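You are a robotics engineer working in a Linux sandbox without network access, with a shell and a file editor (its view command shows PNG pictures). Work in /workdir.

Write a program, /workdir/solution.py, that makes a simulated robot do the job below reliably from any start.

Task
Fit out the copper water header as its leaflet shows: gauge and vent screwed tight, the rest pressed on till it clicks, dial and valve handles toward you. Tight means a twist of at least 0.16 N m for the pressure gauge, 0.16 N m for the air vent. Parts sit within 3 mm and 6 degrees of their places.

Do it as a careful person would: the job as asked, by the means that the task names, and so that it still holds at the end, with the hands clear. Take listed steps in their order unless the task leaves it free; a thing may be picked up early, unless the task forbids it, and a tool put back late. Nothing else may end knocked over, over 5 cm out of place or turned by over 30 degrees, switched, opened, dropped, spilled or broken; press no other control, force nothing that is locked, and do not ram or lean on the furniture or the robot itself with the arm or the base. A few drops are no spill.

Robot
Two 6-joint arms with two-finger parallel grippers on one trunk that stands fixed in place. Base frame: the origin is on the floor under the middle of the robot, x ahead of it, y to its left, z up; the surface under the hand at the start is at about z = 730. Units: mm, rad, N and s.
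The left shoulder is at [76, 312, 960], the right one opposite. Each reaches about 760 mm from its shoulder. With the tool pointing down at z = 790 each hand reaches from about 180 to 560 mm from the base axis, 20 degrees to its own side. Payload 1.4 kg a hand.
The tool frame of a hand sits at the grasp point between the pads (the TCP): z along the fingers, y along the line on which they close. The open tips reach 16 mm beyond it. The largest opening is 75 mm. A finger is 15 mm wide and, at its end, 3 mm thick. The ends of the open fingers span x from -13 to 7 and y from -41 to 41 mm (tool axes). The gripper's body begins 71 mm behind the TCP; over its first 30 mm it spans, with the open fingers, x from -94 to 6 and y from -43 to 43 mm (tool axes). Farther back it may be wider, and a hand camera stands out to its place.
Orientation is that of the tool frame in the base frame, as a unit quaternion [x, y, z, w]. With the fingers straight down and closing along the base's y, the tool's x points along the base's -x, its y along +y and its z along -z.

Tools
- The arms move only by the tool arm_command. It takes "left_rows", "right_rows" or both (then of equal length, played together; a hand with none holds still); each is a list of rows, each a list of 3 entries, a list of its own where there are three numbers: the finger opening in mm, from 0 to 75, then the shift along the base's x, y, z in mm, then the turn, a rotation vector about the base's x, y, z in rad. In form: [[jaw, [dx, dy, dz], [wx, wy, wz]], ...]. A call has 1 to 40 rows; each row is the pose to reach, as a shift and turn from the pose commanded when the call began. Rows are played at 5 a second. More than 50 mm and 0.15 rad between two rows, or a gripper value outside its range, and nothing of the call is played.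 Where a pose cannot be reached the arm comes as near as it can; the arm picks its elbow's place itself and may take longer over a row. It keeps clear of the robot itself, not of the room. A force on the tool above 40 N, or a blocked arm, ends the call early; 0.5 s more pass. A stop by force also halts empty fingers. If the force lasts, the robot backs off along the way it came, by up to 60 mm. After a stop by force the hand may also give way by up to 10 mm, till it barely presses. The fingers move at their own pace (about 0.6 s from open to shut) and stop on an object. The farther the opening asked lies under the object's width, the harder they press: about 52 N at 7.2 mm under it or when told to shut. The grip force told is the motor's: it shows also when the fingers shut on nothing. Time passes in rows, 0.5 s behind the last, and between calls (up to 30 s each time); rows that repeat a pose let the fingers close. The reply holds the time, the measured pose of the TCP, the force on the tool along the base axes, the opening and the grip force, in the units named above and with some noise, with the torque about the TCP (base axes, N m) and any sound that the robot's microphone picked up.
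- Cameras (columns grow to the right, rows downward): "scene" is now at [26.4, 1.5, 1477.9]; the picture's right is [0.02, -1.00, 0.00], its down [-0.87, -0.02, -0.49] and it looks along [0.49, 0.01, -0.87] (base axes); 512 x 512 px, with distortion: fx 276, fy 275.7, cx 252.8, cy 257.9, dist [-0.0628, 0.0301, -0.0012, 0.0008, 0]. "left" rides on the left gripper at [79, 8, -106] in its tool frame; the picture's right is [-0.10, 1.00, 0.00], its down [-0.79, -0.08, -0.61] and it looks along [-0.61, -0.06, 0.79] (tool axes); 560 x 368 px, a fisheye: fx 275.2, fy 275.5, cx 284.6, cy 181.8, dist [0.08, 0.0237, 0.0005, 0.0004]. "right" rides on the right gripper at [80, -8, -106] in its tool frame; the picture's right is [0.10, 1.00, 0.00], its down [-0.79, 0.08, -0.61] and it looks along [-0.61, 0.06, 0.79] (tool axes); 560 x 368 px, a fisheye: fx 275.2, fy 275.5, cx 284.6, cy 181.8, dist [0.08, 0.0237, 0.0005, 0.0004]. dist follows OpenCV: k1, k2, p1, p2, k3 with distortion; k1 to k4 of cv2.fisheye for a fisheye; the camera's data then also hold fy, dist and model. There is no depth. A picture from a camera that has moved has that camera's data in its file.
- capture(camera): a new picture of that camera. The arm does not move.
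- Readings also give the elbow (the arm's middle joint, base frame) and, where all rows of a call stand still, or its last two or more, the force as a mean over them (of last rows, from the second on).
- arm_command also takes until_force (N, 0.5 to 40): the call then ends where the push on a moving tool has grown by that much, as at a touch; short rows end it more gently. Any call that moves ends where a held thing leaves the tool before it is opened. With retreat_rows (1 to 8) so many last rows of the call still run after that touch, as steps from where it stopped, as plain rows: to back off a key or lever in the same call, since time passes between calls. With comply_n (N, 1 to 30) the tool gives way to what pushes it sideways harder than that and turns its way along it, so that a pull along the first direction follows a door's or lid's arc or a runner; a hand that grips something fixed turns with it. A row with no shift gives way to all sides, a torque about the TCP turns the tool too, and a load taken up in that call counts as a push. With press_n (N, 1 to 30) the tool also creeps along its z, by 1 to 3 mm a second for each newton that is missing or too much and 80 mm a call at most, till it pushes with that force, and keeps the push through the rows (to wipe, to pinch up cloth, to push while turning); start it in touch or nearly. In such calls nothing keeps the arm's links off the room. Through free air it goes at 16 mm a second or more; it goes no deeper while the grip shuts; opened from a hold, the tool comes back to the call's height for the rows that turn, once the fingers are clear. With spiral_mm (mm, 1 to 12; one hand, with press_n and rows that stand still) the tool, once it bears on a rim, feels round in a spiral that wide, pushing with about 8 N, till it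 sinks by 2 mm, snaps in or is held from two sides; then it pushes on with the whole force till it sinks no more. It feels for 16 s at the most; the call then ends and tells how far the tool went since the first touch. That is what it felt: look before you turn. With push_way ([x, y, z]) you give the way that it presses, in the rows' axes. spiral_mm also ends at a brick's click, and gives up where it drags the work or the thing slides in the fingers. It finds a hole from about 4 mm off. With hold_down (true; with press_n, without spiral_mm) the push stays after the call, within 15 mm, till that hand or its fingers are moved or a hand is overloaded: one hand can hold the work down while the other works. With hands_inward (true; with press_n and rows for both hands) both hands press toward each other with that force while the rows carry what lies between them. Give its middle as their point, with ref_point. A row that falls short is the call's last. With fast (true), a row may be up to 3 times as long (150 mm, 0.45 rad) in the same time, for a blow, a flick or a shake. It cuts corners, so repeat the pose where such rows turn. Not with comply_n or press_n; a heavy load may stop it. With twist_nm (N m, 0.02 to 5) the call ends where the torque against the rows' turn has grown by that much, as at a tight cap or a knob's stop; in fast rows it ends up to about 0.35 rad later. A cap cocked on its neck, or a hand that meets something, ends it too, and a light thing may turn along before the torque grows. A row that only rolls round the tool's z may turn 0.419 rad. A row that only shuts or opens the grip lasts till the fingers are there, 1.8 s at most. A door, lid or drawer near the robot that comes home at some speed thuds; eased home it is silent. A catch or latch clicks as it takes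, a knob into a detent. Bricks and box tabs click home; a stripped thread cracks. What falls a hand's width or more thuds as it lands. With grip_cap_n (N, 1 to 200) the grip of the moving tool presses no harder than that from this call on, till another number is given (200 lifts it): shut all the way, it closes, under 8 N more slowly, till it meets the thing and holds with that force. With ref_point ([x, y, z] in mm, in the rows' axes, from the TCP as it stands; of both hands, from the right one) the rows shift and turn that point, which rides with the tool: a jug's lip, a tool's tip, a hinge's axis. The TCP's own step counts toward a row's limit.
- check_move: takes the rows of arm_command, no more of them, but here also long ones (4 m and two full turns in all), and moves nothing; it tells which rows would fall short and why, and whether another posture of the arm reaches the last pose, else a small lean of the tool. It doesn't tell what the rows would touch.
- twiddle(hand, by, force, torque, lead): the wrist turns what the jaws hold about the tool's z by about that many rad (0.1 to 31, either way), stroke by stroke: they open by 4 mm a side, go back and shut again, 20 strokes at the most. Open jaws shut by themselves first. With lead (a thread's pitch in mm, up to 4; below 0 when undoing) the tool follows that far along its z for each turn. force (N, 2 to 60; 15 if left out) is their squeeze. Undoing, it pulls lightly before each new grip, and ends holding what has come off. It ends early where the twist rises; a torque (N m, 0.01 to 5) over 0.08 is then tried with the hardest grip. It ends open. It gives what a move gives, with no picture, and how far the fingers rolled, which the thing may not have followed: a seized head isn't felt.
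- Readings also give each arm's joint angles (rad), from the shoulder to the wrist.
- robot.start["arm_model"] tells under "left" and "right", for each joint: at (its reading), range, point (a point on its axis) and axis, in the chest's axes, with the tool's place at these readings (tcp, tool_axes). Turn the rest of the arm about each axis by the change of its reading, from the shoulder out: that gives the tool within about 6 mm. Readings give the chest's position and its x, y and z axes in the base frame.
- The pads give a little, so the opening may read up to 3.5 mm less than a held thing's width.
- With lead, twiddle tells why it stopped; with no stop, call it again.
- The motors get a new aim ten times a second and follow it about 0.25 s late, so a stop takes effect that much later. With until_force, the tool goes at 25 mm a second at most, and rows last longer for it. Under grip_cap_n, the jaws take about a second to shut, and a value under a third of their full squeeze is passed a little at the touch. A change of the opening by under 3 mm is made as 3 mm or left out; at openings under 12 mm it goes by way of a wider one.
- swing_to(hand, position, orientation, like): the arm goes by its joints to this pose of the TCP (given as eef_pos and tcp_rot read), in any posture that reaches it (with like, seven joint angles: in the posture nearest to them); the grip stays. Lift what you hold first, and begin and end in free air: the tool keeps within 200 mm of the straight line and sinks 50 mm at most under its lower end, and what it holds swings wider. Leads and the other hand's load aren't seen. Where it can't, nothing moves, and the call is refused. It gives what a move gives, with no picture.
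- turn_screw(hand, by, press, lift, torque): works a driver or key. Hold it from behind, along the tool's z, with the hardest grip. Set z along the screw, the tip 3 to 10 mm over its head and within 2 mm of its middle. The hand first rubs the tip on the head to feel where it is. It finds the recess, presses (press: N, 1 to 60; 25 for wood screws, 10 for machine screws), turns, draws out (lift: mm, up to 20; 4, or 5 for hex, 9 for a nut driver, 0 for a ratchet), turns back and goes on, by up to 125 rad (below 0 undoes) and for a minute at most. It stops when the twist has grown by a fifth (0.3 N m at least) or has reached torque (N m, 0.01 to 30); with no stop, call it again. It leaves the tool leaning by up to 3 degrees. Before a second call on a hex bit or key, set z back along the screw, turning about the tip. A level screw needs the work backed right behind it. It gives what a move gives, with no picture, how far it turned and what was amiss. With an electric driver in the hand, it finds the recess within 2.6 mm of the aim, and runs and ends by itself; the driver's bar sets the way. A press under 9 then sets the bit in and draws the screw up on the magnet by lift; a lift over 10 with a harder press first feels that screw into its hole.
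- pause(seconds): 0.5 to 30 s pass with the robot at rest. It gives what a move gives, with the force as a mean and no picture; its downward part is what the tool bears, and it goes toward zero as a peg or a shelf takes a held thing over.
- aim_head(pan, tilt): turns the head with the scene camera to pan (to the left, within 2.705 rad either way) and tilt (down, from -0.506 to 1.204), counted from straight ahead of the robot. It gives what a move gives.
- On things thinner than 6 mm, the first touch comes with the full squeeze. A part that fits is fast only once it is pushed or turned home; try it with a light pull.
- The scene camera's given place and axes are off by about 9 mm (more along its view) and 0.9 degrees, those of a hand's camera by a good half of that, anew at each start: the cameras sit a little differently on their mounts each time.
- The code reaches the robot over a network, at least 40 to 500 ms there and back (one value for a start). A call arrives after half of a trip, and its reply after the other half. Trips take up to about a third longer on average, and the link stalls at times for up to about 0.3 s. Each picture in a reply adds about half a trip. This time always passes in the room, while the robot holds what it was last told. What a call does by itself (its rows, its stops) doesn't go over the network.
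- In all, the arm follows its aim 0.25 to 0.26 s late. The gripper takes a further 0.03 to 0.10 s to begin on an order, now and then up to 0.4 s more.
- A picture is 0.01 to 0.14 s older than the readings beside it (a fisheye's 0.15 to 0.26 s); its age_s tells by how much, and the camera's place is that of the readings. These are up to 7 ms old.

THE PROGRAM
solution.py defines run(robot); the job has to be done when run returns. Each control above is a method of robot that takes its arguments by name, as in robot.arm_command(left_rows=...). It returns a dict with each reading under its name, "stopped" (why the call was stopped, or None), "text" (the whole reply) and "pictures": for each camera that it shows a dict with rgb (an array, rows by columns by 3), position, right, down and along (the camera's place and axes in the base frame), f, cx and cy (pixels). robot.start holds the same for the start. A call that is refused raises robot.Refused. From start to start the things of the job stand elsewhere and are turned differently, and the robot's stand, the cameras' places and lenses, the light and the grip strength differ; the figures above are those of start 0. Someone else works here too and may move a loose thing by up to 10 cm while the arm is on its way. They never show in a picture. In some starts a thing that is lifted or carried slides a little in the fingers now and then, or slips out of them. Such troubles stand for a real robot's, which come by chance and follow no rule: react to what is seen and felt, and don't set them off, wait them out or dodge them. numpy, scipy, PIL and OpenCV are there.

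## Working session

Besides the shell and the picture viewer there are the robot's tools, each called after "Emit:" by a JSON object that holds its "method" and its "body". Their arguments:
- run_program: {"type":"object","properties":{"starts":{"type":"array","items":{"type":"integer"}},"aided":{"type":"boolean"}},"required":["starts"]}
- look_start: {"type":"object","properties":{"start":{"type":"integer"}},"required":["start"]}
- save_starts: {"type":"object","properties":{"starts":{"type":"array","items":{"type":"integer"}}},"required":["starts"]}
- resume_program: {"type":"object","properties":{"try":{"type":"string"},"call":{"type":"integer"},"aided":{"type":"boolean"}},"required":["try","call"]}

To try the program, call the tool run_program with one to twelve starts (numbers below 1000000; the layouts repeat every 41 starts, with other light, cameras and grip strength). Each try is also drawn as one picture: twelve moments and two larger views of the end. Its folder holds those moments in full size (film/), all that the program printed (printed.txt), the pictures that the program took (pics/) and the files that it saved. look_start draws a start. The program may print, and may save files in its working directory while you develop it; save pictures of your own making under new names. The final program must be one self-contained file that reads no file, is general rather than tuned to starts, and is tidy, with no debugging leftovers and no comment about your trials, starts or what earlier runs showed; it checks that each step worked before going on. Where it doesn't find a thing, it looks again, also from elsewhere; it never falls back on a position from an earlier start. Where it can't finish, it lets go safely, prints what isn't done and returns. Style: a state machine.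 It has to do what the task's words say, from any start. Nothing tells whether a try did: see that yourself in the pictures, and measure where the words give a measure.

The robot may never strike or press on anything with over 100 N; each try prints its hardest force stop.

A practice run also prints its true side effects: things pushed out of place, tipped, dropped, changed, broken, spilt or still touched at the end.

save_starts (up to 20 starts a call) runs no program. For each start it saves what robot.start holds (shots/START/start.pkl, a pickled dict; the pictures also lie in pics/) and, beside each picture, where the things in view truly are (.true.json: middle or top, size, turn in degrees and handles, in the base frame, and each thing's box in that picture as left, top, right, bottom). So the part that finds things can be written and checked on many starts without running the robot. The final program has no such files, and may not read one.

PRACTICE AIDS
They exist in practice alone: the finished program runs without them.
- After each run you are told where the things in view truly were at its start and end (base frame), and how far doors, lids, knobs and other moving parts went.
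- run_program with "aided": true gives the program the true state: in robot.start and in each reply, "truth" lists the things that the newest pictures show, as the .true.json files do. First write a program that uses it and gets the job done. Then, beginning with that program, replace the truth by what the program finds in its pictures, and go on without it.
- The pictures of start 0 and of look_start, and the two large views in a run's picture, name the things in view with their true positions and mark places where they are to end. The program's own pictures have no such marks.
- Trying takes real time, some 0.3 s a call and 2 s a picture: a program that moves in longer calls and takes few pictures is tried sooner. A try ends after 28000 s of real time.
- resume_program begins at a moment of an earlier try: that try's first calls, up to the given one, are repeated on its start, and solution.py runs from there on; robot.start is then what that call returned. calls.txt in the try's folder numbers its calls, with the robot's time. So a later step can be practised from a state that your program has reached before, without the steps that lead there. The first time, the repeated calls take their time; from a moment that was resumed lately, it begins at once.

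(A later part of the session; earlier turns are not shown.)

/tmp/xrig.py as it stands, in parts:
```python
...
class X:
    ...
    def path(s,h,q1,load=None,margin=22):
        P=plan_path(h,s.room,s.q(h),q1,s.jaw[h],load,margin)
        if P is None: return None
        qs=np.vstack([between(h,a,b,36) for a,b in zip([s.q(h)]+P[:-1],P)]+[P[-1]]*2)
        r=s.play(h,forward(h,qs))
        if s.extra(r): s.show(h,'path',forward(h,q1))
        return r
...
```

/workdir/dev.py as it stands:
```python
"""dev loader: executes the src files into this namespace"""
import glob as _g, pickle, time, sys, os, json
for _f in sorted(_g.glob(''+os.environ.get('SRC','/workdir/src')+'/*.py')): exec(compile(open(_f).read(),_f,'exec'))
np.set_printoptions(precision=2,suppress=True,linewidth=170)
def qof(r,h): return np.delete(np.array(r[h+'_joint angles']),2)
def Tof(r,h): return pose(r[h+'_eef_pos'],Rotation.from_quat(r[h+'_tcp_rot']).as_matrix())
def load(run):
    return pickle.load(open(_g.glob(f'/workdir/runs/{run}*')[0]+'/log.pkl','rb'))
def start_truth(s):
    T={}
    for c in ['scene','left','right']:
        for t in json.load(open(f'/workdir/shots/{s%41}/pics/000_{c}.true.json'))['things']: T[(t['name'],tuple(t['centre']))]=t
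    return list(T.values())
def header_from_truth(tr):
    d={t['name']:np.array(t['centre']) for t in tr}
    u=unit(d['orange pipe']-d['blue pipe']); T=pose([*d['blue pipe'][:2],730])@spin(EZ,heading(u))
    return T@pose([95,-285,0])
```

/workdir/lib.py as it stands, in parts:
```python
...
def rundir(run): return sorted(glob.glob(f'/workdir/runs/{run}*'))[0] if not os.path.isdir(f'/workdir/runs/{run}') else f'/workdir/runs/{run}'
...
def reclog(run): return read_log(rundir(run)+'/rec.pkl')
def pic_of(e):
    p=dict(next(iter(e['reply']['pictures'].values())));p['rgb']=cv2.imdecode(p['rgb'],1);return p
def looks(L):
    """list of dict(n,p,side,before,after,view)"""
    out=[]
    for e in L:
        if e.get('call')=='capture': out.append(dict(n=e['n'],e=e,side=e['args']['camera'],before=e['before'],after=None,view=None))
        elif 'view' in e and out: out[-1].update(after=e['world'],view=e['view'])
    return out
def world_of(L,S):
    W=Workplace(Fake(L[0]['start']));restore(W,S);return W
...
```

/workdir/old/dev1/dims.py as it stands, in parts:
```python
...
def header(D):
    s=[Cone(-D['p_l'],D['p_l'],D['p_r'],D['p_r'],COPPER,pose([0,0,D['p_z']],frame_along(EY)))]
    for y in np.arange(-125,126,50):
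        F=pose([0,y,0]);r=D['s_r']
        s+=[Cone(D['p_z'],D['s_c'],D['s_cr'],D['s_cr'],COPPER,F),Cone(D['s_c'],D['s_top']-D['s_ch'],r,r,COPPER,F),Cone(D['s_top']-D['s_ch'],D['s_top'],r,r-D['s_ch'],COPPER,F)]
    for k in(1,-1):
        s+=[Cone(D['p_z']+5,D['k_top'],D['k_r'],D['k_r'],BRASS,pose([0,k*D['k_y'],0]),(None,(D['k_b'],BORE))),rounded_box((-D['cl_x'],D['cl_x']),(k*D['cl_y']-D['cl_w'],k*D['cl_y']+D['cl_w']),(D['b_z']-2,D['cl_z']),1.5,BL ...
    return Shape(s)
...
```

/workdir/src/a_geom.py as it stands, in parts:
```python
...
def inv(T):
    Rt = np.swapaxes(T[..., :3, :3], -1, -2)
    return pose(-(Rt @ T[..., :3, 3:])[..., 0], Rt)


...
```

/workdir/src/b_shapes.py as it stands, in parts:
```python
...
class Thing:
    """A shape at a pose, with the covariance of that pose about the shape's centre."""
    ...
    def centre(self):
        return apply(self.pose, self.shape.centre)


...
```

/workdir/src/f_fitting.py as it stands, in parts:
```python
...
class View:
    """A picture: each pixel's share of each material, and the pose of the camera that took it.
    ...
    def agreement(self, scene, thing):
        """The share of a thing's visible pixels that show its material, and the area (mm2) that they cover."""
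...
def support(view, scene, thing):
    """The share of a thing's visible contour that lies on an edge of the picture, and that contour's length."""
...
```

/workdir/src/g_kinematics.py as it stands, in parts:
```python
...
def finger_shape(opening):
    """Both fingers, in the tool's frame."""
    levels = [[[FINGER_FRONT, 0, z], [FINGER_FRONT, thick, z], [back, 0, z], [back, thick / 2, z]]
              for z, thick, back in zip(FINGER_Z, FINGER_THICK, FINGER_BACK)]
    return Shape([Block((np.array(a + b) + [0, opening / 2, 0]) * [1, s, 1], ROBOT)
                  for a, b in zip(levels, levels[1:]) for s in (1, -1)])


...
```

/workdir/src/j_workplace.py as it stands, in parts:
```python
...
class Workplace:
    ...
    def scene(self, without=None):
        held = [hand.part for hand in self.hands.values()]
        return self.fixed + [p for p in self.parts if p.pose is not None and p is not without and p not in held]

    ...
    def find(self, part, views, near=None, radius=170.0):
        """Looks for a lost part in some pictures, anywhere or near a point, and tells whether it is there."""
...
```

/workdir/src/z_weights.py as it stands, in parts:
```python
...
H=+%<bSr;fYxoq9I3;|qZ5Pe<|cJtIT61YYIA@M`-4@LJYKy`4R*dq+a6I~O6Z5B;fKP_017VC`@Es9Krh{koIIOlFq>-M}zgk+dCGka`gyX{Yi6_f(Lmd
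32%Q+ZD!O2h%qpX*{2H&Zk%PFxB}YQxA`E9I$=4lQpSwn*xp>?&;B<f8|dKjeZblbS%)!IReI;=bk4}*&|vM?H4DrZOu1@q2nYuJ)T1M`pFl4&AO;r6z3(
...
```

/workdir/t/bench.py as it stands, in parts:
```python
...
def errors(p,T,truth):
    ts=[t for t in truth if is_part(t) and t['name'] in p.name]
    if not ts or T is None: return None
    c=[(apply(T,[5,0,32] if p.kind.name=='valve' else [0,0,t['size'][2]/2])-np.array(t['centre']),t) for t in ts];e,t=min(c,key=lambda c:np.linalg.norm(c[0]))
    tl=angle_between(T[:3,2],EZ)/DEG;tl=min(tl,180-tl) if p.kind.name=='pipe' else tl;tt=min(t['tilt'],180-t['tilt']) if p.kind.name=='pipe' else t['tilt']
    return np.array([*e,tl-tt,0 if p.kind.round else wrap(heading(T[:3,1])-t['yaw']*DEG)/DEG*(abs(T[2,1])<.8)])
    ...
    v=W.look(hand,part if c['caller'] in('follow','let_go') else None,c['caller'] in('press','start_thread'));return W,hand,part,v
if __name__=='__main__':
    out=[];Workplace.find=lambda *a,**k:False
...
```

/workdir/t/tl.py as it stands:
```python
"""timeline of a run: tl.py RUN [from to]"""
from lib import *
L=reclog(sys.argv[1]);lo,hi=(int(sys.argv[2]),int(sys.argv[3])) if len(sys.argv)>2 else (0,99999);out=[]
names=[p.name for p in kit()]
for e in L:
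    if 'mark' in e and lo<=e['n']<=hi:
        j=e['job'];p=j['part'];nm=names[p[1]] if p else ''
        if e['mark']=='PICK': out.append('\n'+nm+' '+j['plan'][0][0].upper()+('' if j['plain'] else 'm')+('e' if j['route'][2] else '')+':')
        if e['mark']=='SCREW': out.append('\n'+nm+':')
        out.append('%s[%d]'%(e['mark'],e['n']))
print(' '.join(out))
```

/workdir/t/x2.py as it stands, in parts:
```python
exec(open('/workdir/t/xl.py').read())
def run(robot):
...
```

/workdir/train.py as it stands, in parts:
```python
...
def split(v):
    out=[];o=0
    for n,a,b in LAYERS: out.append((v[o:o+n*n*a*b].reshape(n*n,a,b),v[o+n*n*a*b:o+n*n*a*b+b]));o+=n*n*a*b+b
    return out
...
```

View /workdir/v/a.png

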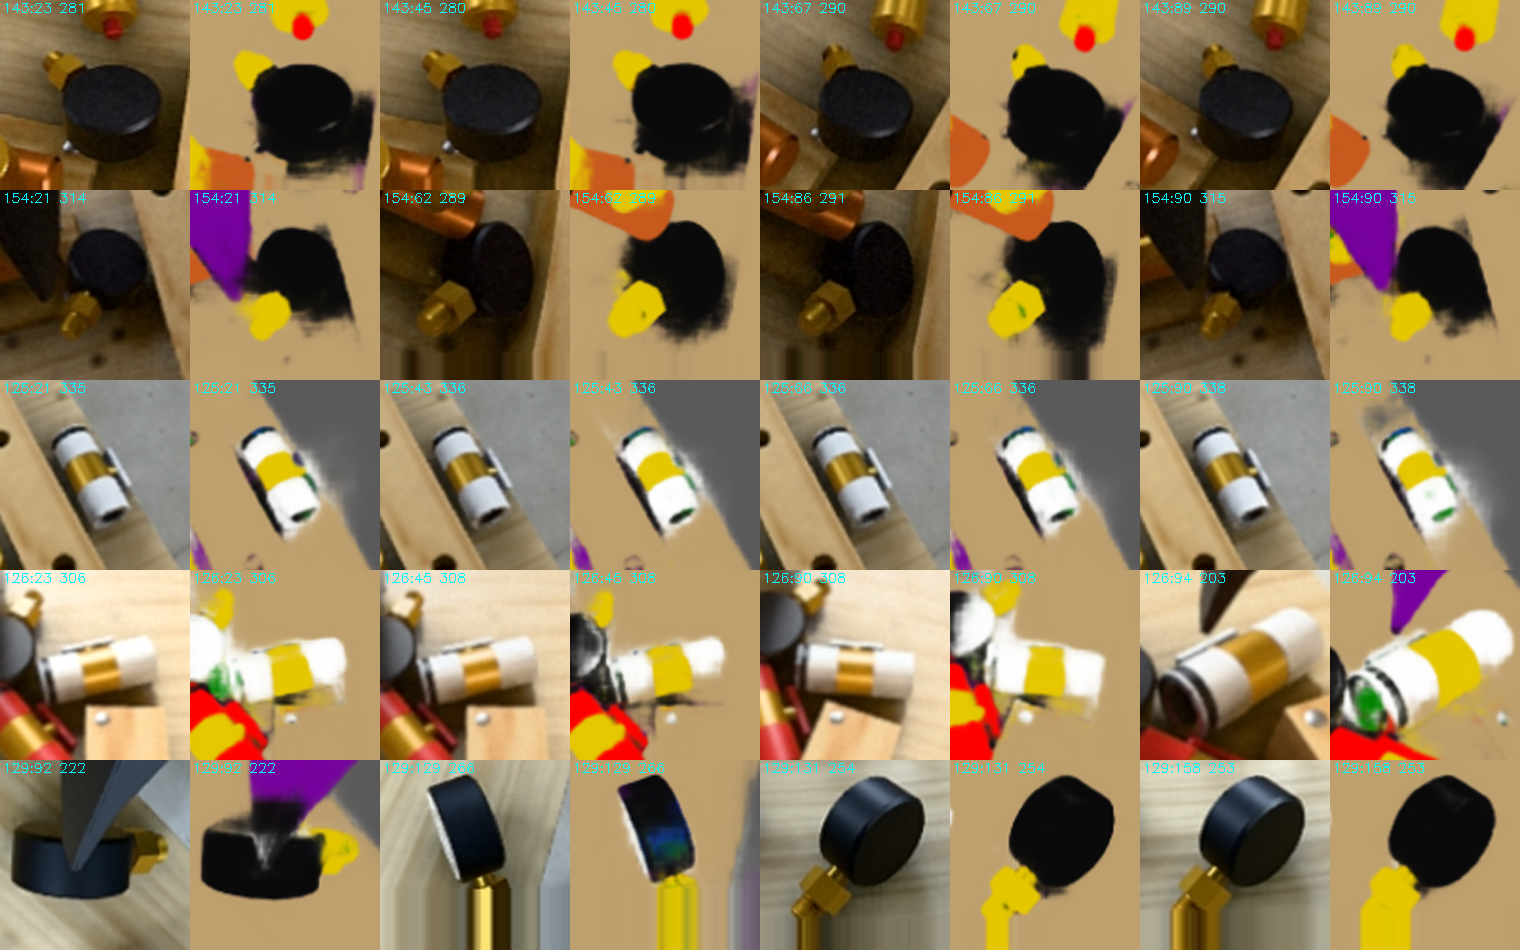

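```bash
cd /workdir; cat > t/fd.py <<'E'
"""fd.py RUN:name:from:to ... : find() redone on logged views; prints each clue's result against the truth"""
from lib import *
sys.path.insert(0,'/workdir/t')
from bench import errors
def views_of(L,a,b):
    vs=[];W=None;truth={}
    for k in looks(L):
        if a<=k['n']<=b and k['view'] is not None:
            W=world_of(L,k['after']);h=W.hands[k['side']];v=View(pic_of(k['e']),k['view']);v.riders=[Thing(finger_shape(round(h.width,1)),h.fingers.pose)];v.n=k['n'];vs.append(v)
            for t in k['e']['reply'].get('truth') or []: truth[t['name'],tuple(np.round(np.array(t['centre'])/40)) if 'cap' in t['name'] else 0]=t
    return W,vs,list(truth.values())
if __name__=='__main__':
  for spec in sys.argv[1:]:
    run,name,a,b=spec.split(':');L=reclog(run);st=int(rundir(run).split('start')[1]);H=header_from_truth(start_truth(st))
    W,vs,truth=views_of(L,int(a),int(b));part=[p for p in W.parts if name in p.name][0];part.pose=None;D=H@inv(W.header.pose)
    pol=W.polish;log=[]
    def polish(p,views,*a):
        r=pol(p,views,*a);log.append((r,views));return r
    W.polish=polish;t0=time.time();ok=W.find(part,vs);print(spec,'found',ok,'%.0fs'%(time.time()-t0),ok and errors(part,D@part.pose,truth))
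    sc=W.scene(part);best={}
    for (val,t),views in log:
        e=errors(part,D@t.pose,truth);key=tuple(np.round(t.centre[:2]/45))
        if key not in best or val>best[key][0]: best[key]=val,t,views,e
    for val,t,views,e in sorted(best.values(),key=lambda b:-b[0])[:3]:
        print('   val %.0f'%val,'err',e,'edges',np.array([support(v,sc+[t],t)[0] for v in views]),'faces',np.array([v.agreement(sc+[t],t)[0] for v in views]))
E
./py t/fd.py 045_start143:gauge:0:25 045_start154:gauge:0:25 "045_start125:white valve:0:25" & ./py t/fd.py "045_start126:white valve:0:25" 045_start129:gauge:93:125 > v/o2.txt; wait; cat v/o2.txt; ./py t/tl.py 045_start129 | head -8 | cut -c1-260; ./py t/tl.py 045_start126 | head -3 | cut -c1-260
```

```text
045_start143:gauge:0:25 found False 4s False
   val 1764 err [-5.66 -4.07  1.5  16.34  7.83] edges [0.27 0.37 0.21] faces [0.88 0.91 0.85]
   val 1441 err [  -1.76  -24.21   -5.56   14.3  -123.36] edges [0.34 0.37 0.45] faces [0.88 0.88 0.83]
   val -0 err [-66.52 533.29 -11.39   9.99 -29.99] edges [0.21] faces [0.52]
045_start154:gauge:0:25 found False 3s False
   val 1404 err [ 0.47 -1.31 -0.81 -0.79  0.22] edges [0.56 0.51 0.33] faces [0.97 0.95 0.71]
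045_start125:white valve:0:25 found False 3s False
   val 536 err [ 0.3  -1.03 -1.46  0.69 -0.  ] edges [0.6  0.37] faces [0.79 0.64]
   val 531 err [ 0.2  -0.88 -1.42  0.77 -0.  ] edges [0.61 0.38] faces [0.79 0.64]
045_start126:white valve:0:25 found False 4s False
   val 623 err [-0.34  0.6  -1.31  1.03 -0.  ] edges [0.44 0.43 0.43] faces [0.77 0.7  0.69]
   val 559 err [-1.16  0.38 -0.04  0.21  0.  ] edges [0.42 0.39 0.48] faces [0.76 0.65 0.7 ]
   val 471 err [-161.59  594.34   34.54  -63.93  -24.92] edges [0.29] faces [0.72]
045_start129:gauge:93:125 found False 3s False
   val 1058 err [ -0.84   4.62  -4.87  24.52 -78.67] edges [0.14 0.3  0.4 ] faces [0.45 0.7  0.77]
   val 842 err [ 21.37  -8.23  -8.21  20.22 114.38] edges [0.07 0.21 0.34] faces [0.37 0.6  0.69]
ORIENT[0] SURVEY[4] CHOOSE[25] 
pressure gauge R: PICK[25] RECOVER[30] CHOOSE[32] 
pressure gauge R: PICK[32] RECOVER[38] CHOOSE[40] 
pressure gauge Rm: PICK[40] RECOVER[45] CHOOSE[47] 
pressure gauge Rm: PICK[47] CARRY[56] PUT_DOWN[58] CHOOSE[64] 
pressure gauge L: PICK[64] CARRY[79] PUT_DOWN[81] RECOVER[92] CHOOSE[93] SEEK[93] CHOOSE[122] SEEK[122] CHOOSE[149] SEEK[149] CHOOSE[176] 
air vent R: PICK[176] RECOVER[178] CHOOSE[179] 
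air vent R: PICK[179] CARRY[187] PUT_DOWN[189] CHOOSE[197] 
ORIENT[0] SURVEY[4] CHOOSE[25] SEEK[25] CHOOSE[47] SEEK[47] CHOOSE[69] SEEK[69] CHOOSE[92] 
pressure gauge R: PICK[92] RECOVER[96] CHOOSE[98] 
pressure gauge Rm: PICK[98] CARRY[106] PUT_DOWN[108] CHOOSE[115] 
```

```bash
cd /workdir && ls && wc -l src/* && cat src/k_job.py
```

```text
__pycache__
b1.pkl
b2.pkl
build.py
data
dev.py
e1.py
ed.py
exp.py
feas.py
fing.pkl
lab.py
lab2.py
lab2a.txt
lab2b.txt
lab2c.txt
leaf.pkl
lib.py
lv.py
mklab.py
mont.py
net1.pkl
net1m.pkl
net2.pkl
net3.pkl
net3a.pkl
net4.pkl
old
pics
pm.py
py
rec.py
runs
shots
sim0.txt
solution.py
src
start0
t
train.py
train1.txt
train3.txt
train4.txt
up.py
v
yaw.pkl
   114 src/a_geom.py
   200 src/b_shapes.py
    66 src/c_things.py
    47 src/d_camera.py
    49 src/e_classifier.py
   204 src/f_fitting.py
   278 src/g_kinematics.py
   256 src/h_grasps.py
   218 src/i_hands.py
   424 src/j_workplace.py
   561 src/k_job.py
   657 src/z_weights.py
  3074 total
# --------------------------------------------------------------------------
# The job: a state machine.  Each state's method does one step, checks it and names the next state.
# --------------------------------------------------------------------------

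State = Enum("State", "ORIENT SURVEY CHOOSE SEEK PICK CARRY PUT_DOWN SET_ON PRESS PUSH_HOME SCREW UNSCREW CHECK "
                      "INSPECT RECOVER LAY_DOWN FINISH DONE")

MOST_EFFORTS, MOST_SEARCHES, MOST_GOES, MOST_TROUBLES = 24, 3, 5, 60
THREAD, THREAD_LEAD = 8 * np.pi, 1.5 / (2 * np.pi)  # rad from a thread's start to its end, and mm for each
TIGHT = 0.4  # N m over the free thread's torque: well above the 0.16 asked for, as the reading holds some friction.
# The aims at a socket and at a stub, in mm away from the camera and across; the wrist yields outward under a load.
SOCKET_PECKS = [[0, 0], [1.5, 0], [-1.5, 0], [0, 1.5], [0, -1.5], [3, 0], [-3, 0]]
STUB_PECKS = [[-1, 0], [-2.8, 0], [-1, 2], [-1, -2], [1, 0], [-4.5, 0], [3, 0]]


class Wrench:
    """The hand that turns a threaded part from above, stroke by stroke: in (sense -1) or out (sense 1)."""

    def __init__(self, world, part, sense):
        self.jaw, height = (70, 57) if part.kind.name == "gauge" else (46, 52)
        self.part, self.sense, self.centre = part, sense, apply(world.place(part), height * EZ)
        ranges = {s: stroke_range(hand.arm, world.room(part), self.centre, self.jaw) for s, hand in world.hands.items()}
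        side = min(ranges, key=ranges.get)
        cost, self.lean, *ends = ranges[side]
        if not np.isfinite(cost):
            raise Trouble("no arm can turn the %s" % part.name)
        self.hand, (self.first, self.last) = world.take(side), ends[::-sense]
        self.at = self.start()

    @property
    def scope(self):
        """The angle that is left of this stroke."""
        return self.sense * (self.last - self.at)

    def start(self):
        """The azimuth at which a stroke begins; the gauge can only be taken by its faces or across its rim."""
        wait = (self.sense * (heading(self.part.pose[:3, 0]) - self.first) + DEG) % (np.pi / 2) - DEG
        return self.first + self.sense * wait * (not self.part.kind.round)

    def tools(self, azimuths, dip=0.0):
        rise = np.clip(THREAD - self.part.turned, 0, THREAD) * THREAD_LEAD
        return turning_tool(self.centre + (rise - dip) * EZ, azimuths, self.lean)

    def sweep(self, to, dip=0.0, torque=None):
        azimuths = np.linspace(self.at, to, 2 + int(abs(to - self.at) / 0.12))[1:]
        return self.hand.stroke(self.tools(azimuths, dip), torque)

    def grip(self):
        self.hand.grip(0)
        if self.hand.width < 15:
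            raise Trouble("the fingers didn't get the %s" % self.part.name)

    def turn(self, angle, dip=0.0, torque=None):
        """Turns the part by an angle, aiming dip below it; tells whether it did before the torque had grown so much."""
        part, before = self.part, self.hand.tool
        whole = self.sweep(self.at + self.sense * angle, dip, torque)
        angle = self.sense * angle if whole else rotvec_of(self.hand.tool @ inv(before))[2]
        self.at, part.turned = self.at + angle, part.turned - angle
        part.pose = nudge(angle * THREAD_LEAD * EZ, angle * EZ, self.centre) @ part.pose
        return whole

    def go_back(self):
        """Opens the fingers and brings them to the start of the next stroke."""
        self.hand.relax()
        self.hand.grip(self.jaw)
        self.sweep(self.start())
        self.at = self.start()
        self.hand.settle(self.tools(self.at), 1.3)
        self.part.spread = spread_of(0.3, [0.3 * DEG, 0.3 * DEG, 4 * DEG])


class Job:
    def __init__(self, robot):
        self.world = Workplace(robot)
        self.part = self.route = self.goal = self.plan = None
        self.width, self.plain = 0.0, False
        self.troubles = self.fumbles = self.inspections = 0

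    @property
    def hand(self):
        return self.world.hand

    def open_parts(self):
        """The parts that are still to be fitted and haven't been given up."""
        def hopeful(p):
            return p.efforts < MOST_EFFORTS and (p.pose is not None or p.searches < MOST_SEARCHES)

        return [p for p in self.world.parts
                if not p.fitted and hopeful(p) and (p.base is None or hopeful(p.base) or p.base.seated and p.base.fast)]

    # ---- seeing what there is

    def orient(self):
        """Parks the arms and finds the header with the head's camera."""
        world = self.world
        world.take(None)
        ahead = world.robot.start["head pan, tilt"][0]
        for tilt, pan in zip(*grid([0.95, 0.75], ahead + np.array([0, 0.6, -0.6, 1.2, -1.2]))):
            view = world.head_view(pan, float(tilt))
            header = world.spot_header(view)
            if header and abs(heading(header.centre) - pan) > 0.2:
                view = world.head_view(heading(header.centre))
                header = world.spot_header(view)
            if header:
                world.anchor(header, view)
                return State.SURVEY
        print("The header was not found.")
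        return State.FINISH

    def survey(self):
        """Looks the bench over and finds the parts, those that are easiest to tell first."""
        world = self.world
        views = world.sweep()
        world.fit_leaflet(views, (20, 12, 7, 4, 2))
        for part in sorted(world.parts, key=lambda p: ["valve", "gauge", "vent", "cap", "pipe"].index(p.kind.name)):
            if part.pose is None:
                world.find(part, views)
        return State.CHOOSE

    def seek(self):
        """Looks for a lost part: from two sides where it was last, then all over the bench."""
        world, part, views = self.world, self.part, []
        part.searches += 1
        for _ in range(2 if part.last is not None else 0):
            upright = world.at_home(part, part.last - part.shape.centre[2] * EZ)
            views += world.look_at(part.last if upright else np.append(part.last[:2], BENCH_Z + 15), [v.eye for v in views])
        if not (views and world.find(part, views, part.last)):
            views += world.sweep([v.eye for v in views] + [world.header.centre + 300 * EZ] * (part.searches > 1))
            for lost in world.parts:
                if lost.pose is None:
                    world.find(lost, views)
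        if part.pose is not None:
            part.searches, part.efforts = 0, part.efforts + 1
        return State.CHOOSE

    # ---- planning

    def picks(self, part, room, play=PLAY, skew=0.0):
        """For each arm, the cost and the tool's pose of each grasp of a part where it lies."""
        kind, costs, tools = part.kind, {}, {}
        lift = 45 if kind.name == "pipe" else 30
        for side, hand in self.world.hands.items():
            cost, tool = (a[0] for a in kind_costs(hand.arm, room, kind, part.pose[None], slice(None), lift, play, skew))
            for shunned_side, T in part.shunned:
                apart = np.linalg.norm(tool[:, :3, 3] - T[:3, 3], axis=1) + 40 * np.linalg.norm(rotvec_of(inv(T) @ tool), axis=1)
                cost = cost + (shunned_side == side) * 5 * np.exp(-(apart / 14) ** 2)
            costs[side], tools[side] = cost, tool
        return costs, tools

    def plan_for(self, part, errand=False, limit=np.inf):
        """Tells whether there is a way to bring a part on, and if so makes it the plan."""
        world = self.world
        room, arms = world.room(part), {side: hand.arm for side, hand in world.hands.items()}
        place = part.pose if part.seated else world.place(part)
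        route = Route(arms, room, part.kind, place, world.spots(room)[:0 if part.seated else None], errand)
        best = limit
        for play, skew in [(PLAY, 0)] + SHIFTS[:1 if part.seated else None]:
            costs, tools = self.picks(part, world.room() if skew else room, play, skew)
            cost, side, k = route.first(costs)
            if cost < best:
                best, self.part, self.route = cost, part, route
                self.width, self.plain = part.kind.widths[k], part.kind.plain[k] and not skew
                self.plan = side, tools[side][k], jaw_for(self.width, play), skew
            if best < min(limit, 12):
                break
        return best < limit

    def endangered(self, other, part):
        """Whether another part would be hard to get at once this one stands on the header."""
        world = self.world
        if np.linalg.norm((other.centre - world.place(part)[:3, 3])[:2]) > 220 or other.kind.name == "pipe":
            return False
        later = min(c.min() for c in self.picks(other, world.room(other, [Thing(part.shape, world.place(part))]))[0].values())
        return later > 3.5 and later > 1 + min(c.min() for c in self.picks(other, world.room(other))[0].values())

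    def choose(self):
        """Takes up the leaflet's next step; parts that are in its way, or that it would shut in, are moved first."""
        parts = self.open_parts()
        if not parts:
            return State.INSPECT
        for self.part in parts:
            if self.part.pose is None:
                return State.SEEK
        due = sorted((p for p in parts if p.step == parts[0].step), key=lambda p: not p.seated)
        part = self.part = due[0]
        if part.goes >= MOST_GOES and not part.captive:
            part.unseat()
        if part.seated:
            if part.kind.threaded:
                spoilt = part.fast and (self.world.twist(part) > 0 or part.goes > 1)
                return State.UNSCREW if spoilt else State.SCREW
            if (part.fast or part.goes % 2 == 0) and self.plan_for(part):
                return State.PICK
            part.efforts += 5 * part.fast
            return State.CHOOSE if part.fast else State.PUSH_HOME
        loose = [p for p in parts if not p.seated]
        for limit, part in [(limit, part) for limit in (14, np.inf) for part in due]:
            if self.plan_for(part, limit=limit):
                for other in loose:
                    if other is not part and self.endangered(other, part) and self.plan_for(other, True):
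                        break
                return State.PICK
        ends = np.array([due[0].centre, self.world.place(due[0])[:3, 3]])
        near = {p: np.linalg.norm((ends - p.centre)[:, :2], axis=1).min() for p in loose if p is not due[0]}
        for other in sorted(near, key=near.get):
            if near[other] < 130 and other.kind.name != "pipe" and self.plan_for(other, True):
                return State.PICK
        due[0].efforts += 4
        due[0].lose()
        return State.CHOOSE

    # ---- taking and leaving

    def follow(self, goal):
        """Looks at the part again, and gives the pose that the tool should take now instead of goal."""
        part, before = self.part, self.part.pose
        self.world.look(self.hand, part)
        if part.pose is None or (np.abs(part.miss(before, part.pose)) > np.repeat([12, 20 * DEG], 3)).any():
            raise Trouble("the %s isn't where it was" % part.name)
        return part.motion(before, part.pose) @ goal

    def come_round(self, goal, jaw):
        """Brings the open fingers round the part, guided by their camera; gives the tool's pose there."""
        world, hand, part = self.world, self.hand, self.part
        way = hand.way_out(world.room(), goal, jaw)
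        hand.travel(world.room(), pose(way) @ goal, jaw)
        part.spread = part.spread + (not part.seated) * spread_of([2, 2, 0.7], 2 * DEG)
        for share, tolerance in ((0.35, 3), (0, 1.2)):
            goal = self.follow(goal)
            if not np.isfinite(tool_costs(hand.arm, world.room(part), goal[None], jaw, 10, 2.5)[0]):
                raise Trouble("the fingers have no room round the %s" % part.name)
            hand.settle(pose(share * way) @ goal, tolerance)
        return goal

    def let_go(self, jaw=None):
        """Opens the fingers, draws them off the part and looks at how it stands."""
        world, hand, part = self.world, self.hand, self.part
        hand.grip(jaw or jaw_for(hand.width + 1))
        hand.part, part.spread = None, spread_of([1.5, 1.5, 1], 3 * DEG)
        hand.glide(pose(hand.way_out(world.room(), hand.tool, hand.jaw)) @ hand.tool)
        world.look(hand, part)
        if part.pose is None:
            raise Trouble("the %s isn't where it was left" % part.name)
        world.seat(part)

    def pick(self):
        """Takes hold of the part as planned, and lifts it unless it stands on its place."""
        side, goal, jaw, skew = self.plan
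        hand = self.world.take(side)
        part, self.fumbles = self.part, 0
        part.efforts += 1
        part.shunned.append((side, goal))
        goal = self.come_round(goal, jaw)
        hand.grip(0)
        if not -4.5 < hand.width - self.width < 2.5:
            raise Trouble("the fingers didn't get the %s" % part.name)
        hand.part, hand.clicked = part, False
        hand.grasp = hand.taken = inv(part.pose) @ skewed(goal, -skew, part.pose) @ pose(apply(inv(goal), hand.tool[:3, 3]) * [1, 0, 1])
        if part.seated:
            return State.PRESS
        hand.glide(raised(hand.tool, 45 if part.kind.name == "pipe" else 30), 8)
        self.world.look(hand)
        part.shunned.pop()
        return State.CARRY

    def carry(self):
        """Carries the part over its place, or over a rest on the bench from which it can be taken anew."""
        world, hand, part = self.world, self.hand, self.part
        trusted = self.plain and (hand.sure > 0.4 or part.efforts > 6)
        self.goal, final = self.route.goal(hand.side, hand.grasp, jaw_for(self.width), trusted)
        if self.goal is None:
            return State.LAY_DOWN
        hand.travel(world.room(), raised(self.goal, part.kind.entry + 22 if final else 28) @ hand.grasp)
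        self.watch_load()
        return State.SET_ON if final else State.PUT_DOWN

    def watch_load(self):
        """Looks at the held part, which has to sit in the fingers much as it was thought to."""
        grasp = self.hand.grasp
        self.world.look(self.hand)
        if np.linalg.norm(rotvec_of(inv(grasp) @ self.hand.grasp)) > 8 * DEG:
            raise Trouble("the %s sits otherwise in the fingers" % self.part.name)

    def steer(self, goal, tolerance):
        """Moves the held part to a pose, as far as the readings tell."""
        hand = self.hand
        hand.settle(self.part.motion(hand.held, goal) @ hand.tool, tolerance, 8)

    def put_down(self):
        """Sets the part down on the bench."""
        hand, part = self.hand, self.part
        self.steer(raised(self.goal, 5), 2.5)
        hand.sink(0.5 - part.miss(hand.held, self.goal)[2], 8)
        hand.sink(14, 2.4, TOUCH / 2)
        part.lay(raised(hand.held, part.miss(hand.held, self.goal)[2]), spread_of(2, 3 * DEG))
        if hand.force[2] > TOUCH:
            hand.relax()
        self.let_go()
        return State.CHOOSE

    # ---- fitting

    def bring(self, goal, tolerance):
        """Steers the held part to a pose till a picture shows it there."""
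        for _ in range(5):
            self.steer(goal, tolerance)
            self.watch_load()
            miss = self.part.miss(self.part.pose, goal)
            if np.linalg.norm(miss[:2]) < tolerance and abs(miss[2]) < 2 and np.linalg.norm(miss[3:]) < 1.5 * DEG:
                return
        if np.linalg.norm(miss[:3]) > 3 or np.linalg.norm(miss[3:]) > 3 * DEG:
            raise Trouble("the %s couldn't be steered to its place" % self.part.name)

    def height(self):
        """How far the held part is above its place, by the readings."""
        return self.hand.held[2, 3] + FLEX * self.hand.force[2] - self.world.place(self.part)[2, 3]

    def slide_on(self):
        """Lowers a part that is to be pressed on; tells whether it got past the rim before it met resistance."""
        entry = self.part.kind.entry
        binds = 8 if self.part.kind.name == "valve" else 1
        self.hand.sink(entry + 20, 3.8, TOUCH)
        return self.height() < (entry + binds) / 2

    def start_thread(self):
        """Lowers a threaded part and rubs it round on its socket; tells whether a picture shows it in there."""
        hand, part = self.hand, self.part
        hand.sink(10, 3.5, BUMP)
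        hand.dither(2.0)
        self.world.look(hand, strained=True)
        miss = part.miss(part.pose, self.goal)
        inside = -miss[2] < part.kind.entry - 2.2 and np.linalg.norm(miss[:2]) < 3 and np.linalg.norm(miss[3:]) < 5 * DEG
        return inside and (hand.sure > 0.5 or part.efforts > 6)

    def set_on(self):
        """Lowers the part onto its stub or into its socket; where it meets the rim, it tries a little to the side."""
        world, hand, part = self.world, self.hand, self.part
        threaded, above = part.kind.threaded, raised(self.goal, part.kind.entry + 4)
        away = spin(EZ, heading(self.goal[:3, 3] - apply(hand.tool, CAMERA)))
        for peck in SOCKET_PECKS if threaded else STUB_PECKS:
            self.bring(pose(apply(away, [*peck, 0])) @ above, 0.75 if threaded else 1.2)
            if self.start_thread() if threaded else self.slide_on():
                break
            hand.relax()
            hand.glide(raised(hand.tool, max(part.kind.entry + 6 - self.height(), 5)), 4)
            self.watch_load()
        else:
            raise Trouble("the %s didn't go in" % part.name)
        part.seated = True
        if not threaded:
            return State.PRESS
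        hand.relax()
        part.pose = raised(self.goal, THREAD * THREAD_LEAD)
        self.let_go()
        return State.CHOOSE

    def straighten(self):
        """Sets the held part upright, with its handle to the front: clicked on, it still has some play."""
        world, hand, part = self.world, self.hand, self.part
        pivot, height = world.place(part.base or part)[:3, 3], 1.5 * part.kind.middle[2]
        lever = world.place(part)[2, 3] + height - pivot[2]
        for _ in range(5):
            world.look(hand, strained=True)
            sway, twist = world.sway(part, height), world.twist(part)
            if np.linalg.norm(sway) < 1 and abs(twist) < 1.5 * DEG:
                break
            swing = np.clip(np.cross(EZ, sway) / lever, -1.5 * DEG, 1.5 * DEG)
            hand.push(np.array([0, 0, 0, *swing[:2], np.clip(twist, -0.3, 0.3)]), pivot)

    def press(self):
        """Presses the held part on till it clicks."""
        world, hand, part = self.world, self.hand, self.part
        place = world.place(part)
        if not part.fast:
            part.goes += 1
            part.fast = hand.press(place[:3, 3], self.height() + 12)
        if part.fast and part.kind.name != "cap":
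            self.straighten()
        part.pose = raised(place, 0 if part.fast else max(self.height(), 1)) @ spin(EZ, -world.twist(part))
        self.let_go()
        return State.CHECK

    def push_home(self):
        """Presses a part home from above with the shut fingertips, where a grip on it wouldn't hold."""
        world, part = self.world, self.part
        part.efforts, part.goes = part.efforts + 1, part.goes + 1
        tools = pushing_tools(apply(part.pose, 2 * part.kind.middle))
        costs = {side: tool_costs(hand.arm, world.room(part), tools, 0) + 3 * np.abs(tools[:, 2, 0] + 0.3)
                 for side, hand in world.hands.items()}
        side = min(costs, key=lambda s: costs[s].min())
        if not np.isfinite(costs[side].min()):
            raise Trouble("no arm can push on the %s" % part.name)
        hand, goal = world.take(side), tools[costs[side].argmin()]
        hand.travel(world.room(), raised(goal, 28), 0)
        for rise in (10, 5):
            goal = self.follow(goal)
            hand.settle(raised(goal, rise), 1)
        hand.clicked = False
        hand.sink(15, 3, TOUCH)
        part.fast = hand.press(part.pose[:3, 3], part.pose[2, 3] - world.place(part)[2, 3] + 16)
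        if part.fast:
            part.pose = raised(part.pose, world.place(part)[2, 3] - part.pose[2, 3])
        hand.glide(raised(goal, 25), 6)
        part.spread = spread_of([1.5, 1.5, 1], 2 * DEG)
        world.look(hand)
        return State.CHECK

    def check(self):
        """Judges the part that was just fitted; a valve's handle is seen best from the front."""
        world, part = self.world, self.part
        if part.fast and part.kind.name == "valve":
            part.spread = spread_of(0.7, [DEG, DEG, 5 * DEG])
            world.look_at(part.centre, distance=190.0, frontal=True)
        lax = part.kind.threaded or part.efforts > 10
        self.judge(part, *((5 * DEG, 2.6) if lax else (3 * DEG, 1.9)))
        return State.CHOOSE

    def judge(self, part, most_twist, most_sway):
        """Counts a part as fitted if it is fast on its place and faces the right way; a pipe has to stand straight."""
        twist = self.world.twist(part)
        sway = np.linalg.norm(self.world.sway(part, part.kind.middle[2])) if part.base else 0
        part.fitted = part.seated and part.fast and abs(twist) < most_twist and sway < most_sway
        if part.fitted:
            part.pose = self.world.place(part) @ spin(EZ, -twist)
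        elif part.fast:
            part.efforts += 3

    def screw(self):
        """Turns a threaded part down till it is tight; at first it bears on it, so that the thread takes at once."""
        part = self.part
        part.efforts += 1
        wrench, free, most = Wrench(self.world, part, -1), [], max(THREAD, part.turned) + 2 * np.pi
        self.come_round(wrench.tools(wrench.at), wrench.jaw)
        while not self.tighten(wrench, free):
            if part.turned > most:
                raise Trouble("the %s doesn't get tight" % part.name)
            wrench.go_back()
            self.follow(wrench.tools(wrench.at))
        self.hand.relax()
        part.fast, part.goes = True, part.goes + 1
        part.pose = self.world.place(part) @ spin(EZ, -self.world.twist(part))
        self.let_go(wrench.jaw)
        return State.CHECK

    def tighten(self, wrench, free):
        """One stroke, in small steps near the thread's end; free gathers the free thread's torques."""
        hand, part = self.hand, self.part
        dip, loaded, careful = 0 if part.captive else 4.5, 0.0, False
        wrench.grip()
        if dip:
            wrench.turn(0, dip)
        while wrench.scope > DEG:
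            easy = THREAD - 50 * DEG - part.turned
            careful = careful or easy < 3 * DEG
            step = min(wrench.scope, 2.5 * DEG if careful else easy)
            whole = wrench.turn(step, dip, None if careful else 0.5)
            if whole and not careful:
                free.append(hand.moment[2])
            torque = hand.moment[2] - (np.median(free) if free else 0.1)
            loaded = (loaded + step) * (careful and torque > TIGHT / 2)
            if careful and (torque > TIGHT or loaded > 20 * DEG):
                return True
            careful = careful or not whole
        return False

    def unscrew(self):
        """Undoes a part whose thread ends with the dial the wrong way, so that it can be set in anew."""
        part = self.part
        part.efforts += 1
        wrench = Wrench(self.world, part, 1)
        self.come_round(wrench.tools(wrench.at), wrench.jaw)
        while True:
            wrench.grip()
            wrench.turn(min(wrench.scope, part.turned + 30 * DEG))
            if part.turned < -25 * DEG:
                break
            wrench.go_back()
            self.follow(wrench.tools(wrench.at))
        self.hand.relax()
        part.unseat()
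        self.let_go(wrench.jaw)
        return State.CHOOSE

    # ---- the end, and what goes wrong

    def inspect(self):
        """Looks the header over; a part that is missing or faces the wrong way is taken up again."""
        world, views = self.world, []
        self.inspections += 1
        for y in (110, -110):
            views += world.look_at(apply(world.header.pose, [0, y, 90]), distance=260.0, frontal=True)
        views = [view for view in views if view.sure > 0.4]
        for part in world.parts:
            if part.fitted and views:
                part.spread = spread_of([1.2, 1.2, 0.5] if part.base else 0.5, [DEG, DEG, 2.5 * DEG])
                refine(views, world.scene(), [part], (4, 3, 2))
                share, area = np.array([view.agreement(world.scene(), part) for view in views]).T
                self.judge(part, 5.5 * DEG, 2.4)
                if area.sum() > 400 and share @ area < 0.3 * area.sum():
                    part.lose()
        return State.CHOOSE if self.open_parts() and self.inspections < 3 else State.FINISH

    def recover(self):
        """After a trouble: takes the strain off; a loose part in the hand is carried on, anything else let go."""
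        world, hand = self.world, self.hand
        hand.relax()
        if hand.part and not hand.part.seated:
            self.fumbles += 1
            self.plain = self.plain and self.fumbles < 2
            if self.fumbles > 3:
                return State.LAY_DOWN
            if world.room().clearance(hand.arm, hand.q, hand.width, hand.load) < 12:
                hand.glide(raised(hand.tool, 20), 6)
            world.look(hand)
            return State.CARRY
        if hand.part or hand.jaw == 0 and hand.width > 6:
            hand.part = None
            hand.grip(jaw_for(hand.width))
        if world.room().clearance(hand.arm, hand.q, hand.width) < 12:
            hand.glide(pose(hand.way_out(world.room(), hand.tool, hand.width)) @ hand.tool, 8)
        return State.CHOOSE if self.part else State.SURVEY if world.header else State.ORIENT

    def lay_down(self):
        """Lowers a part that can't be brought anywhere till it touches something, and lets it go there."""
        hand, part = self.hand, self.part
        part.efforts += 2
        try:
            hand.sink(hand.headroom(self.world.room()), 4, TOUCH)
            hand.relax()
        finally:
            part.pose, hand.part = hand.held, None
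        self.let_go()
        return State.CHOOSE

    def finish(self):
        """Lets go, parks the arms and tells what isn't done."""
        world = self.world
        try:
            if self.hand.part and not self.hand.part.seated:
                self.lay_down()
            self.recover()
            world.take(None)
        except (Trouble, world.robot.Refused) as trouble:
            print("The arms are not parked: %s." % trouble)
        left = [part.name for part in world.parts if not part.fitted]
        print("Not done: %s." % ", ".join(left) if left else "The header is fitted out.")
        return State.DONE

    def step(self, state):
        try:
            return getattr(self, state.name.lower())()
        except (Trouble, self.world.robot.Refused) as trouble:
            print("%s: %s." % (state.name, trouble))
            self.troubles += 1
            return State.RECOVER if self.troubles < MOST_TROUBLES else State.FINISH


def run(robot):
    job, state = Job(robot), State.ORIENT
    while state is not State.DONE:
        state = job.step(state)
```

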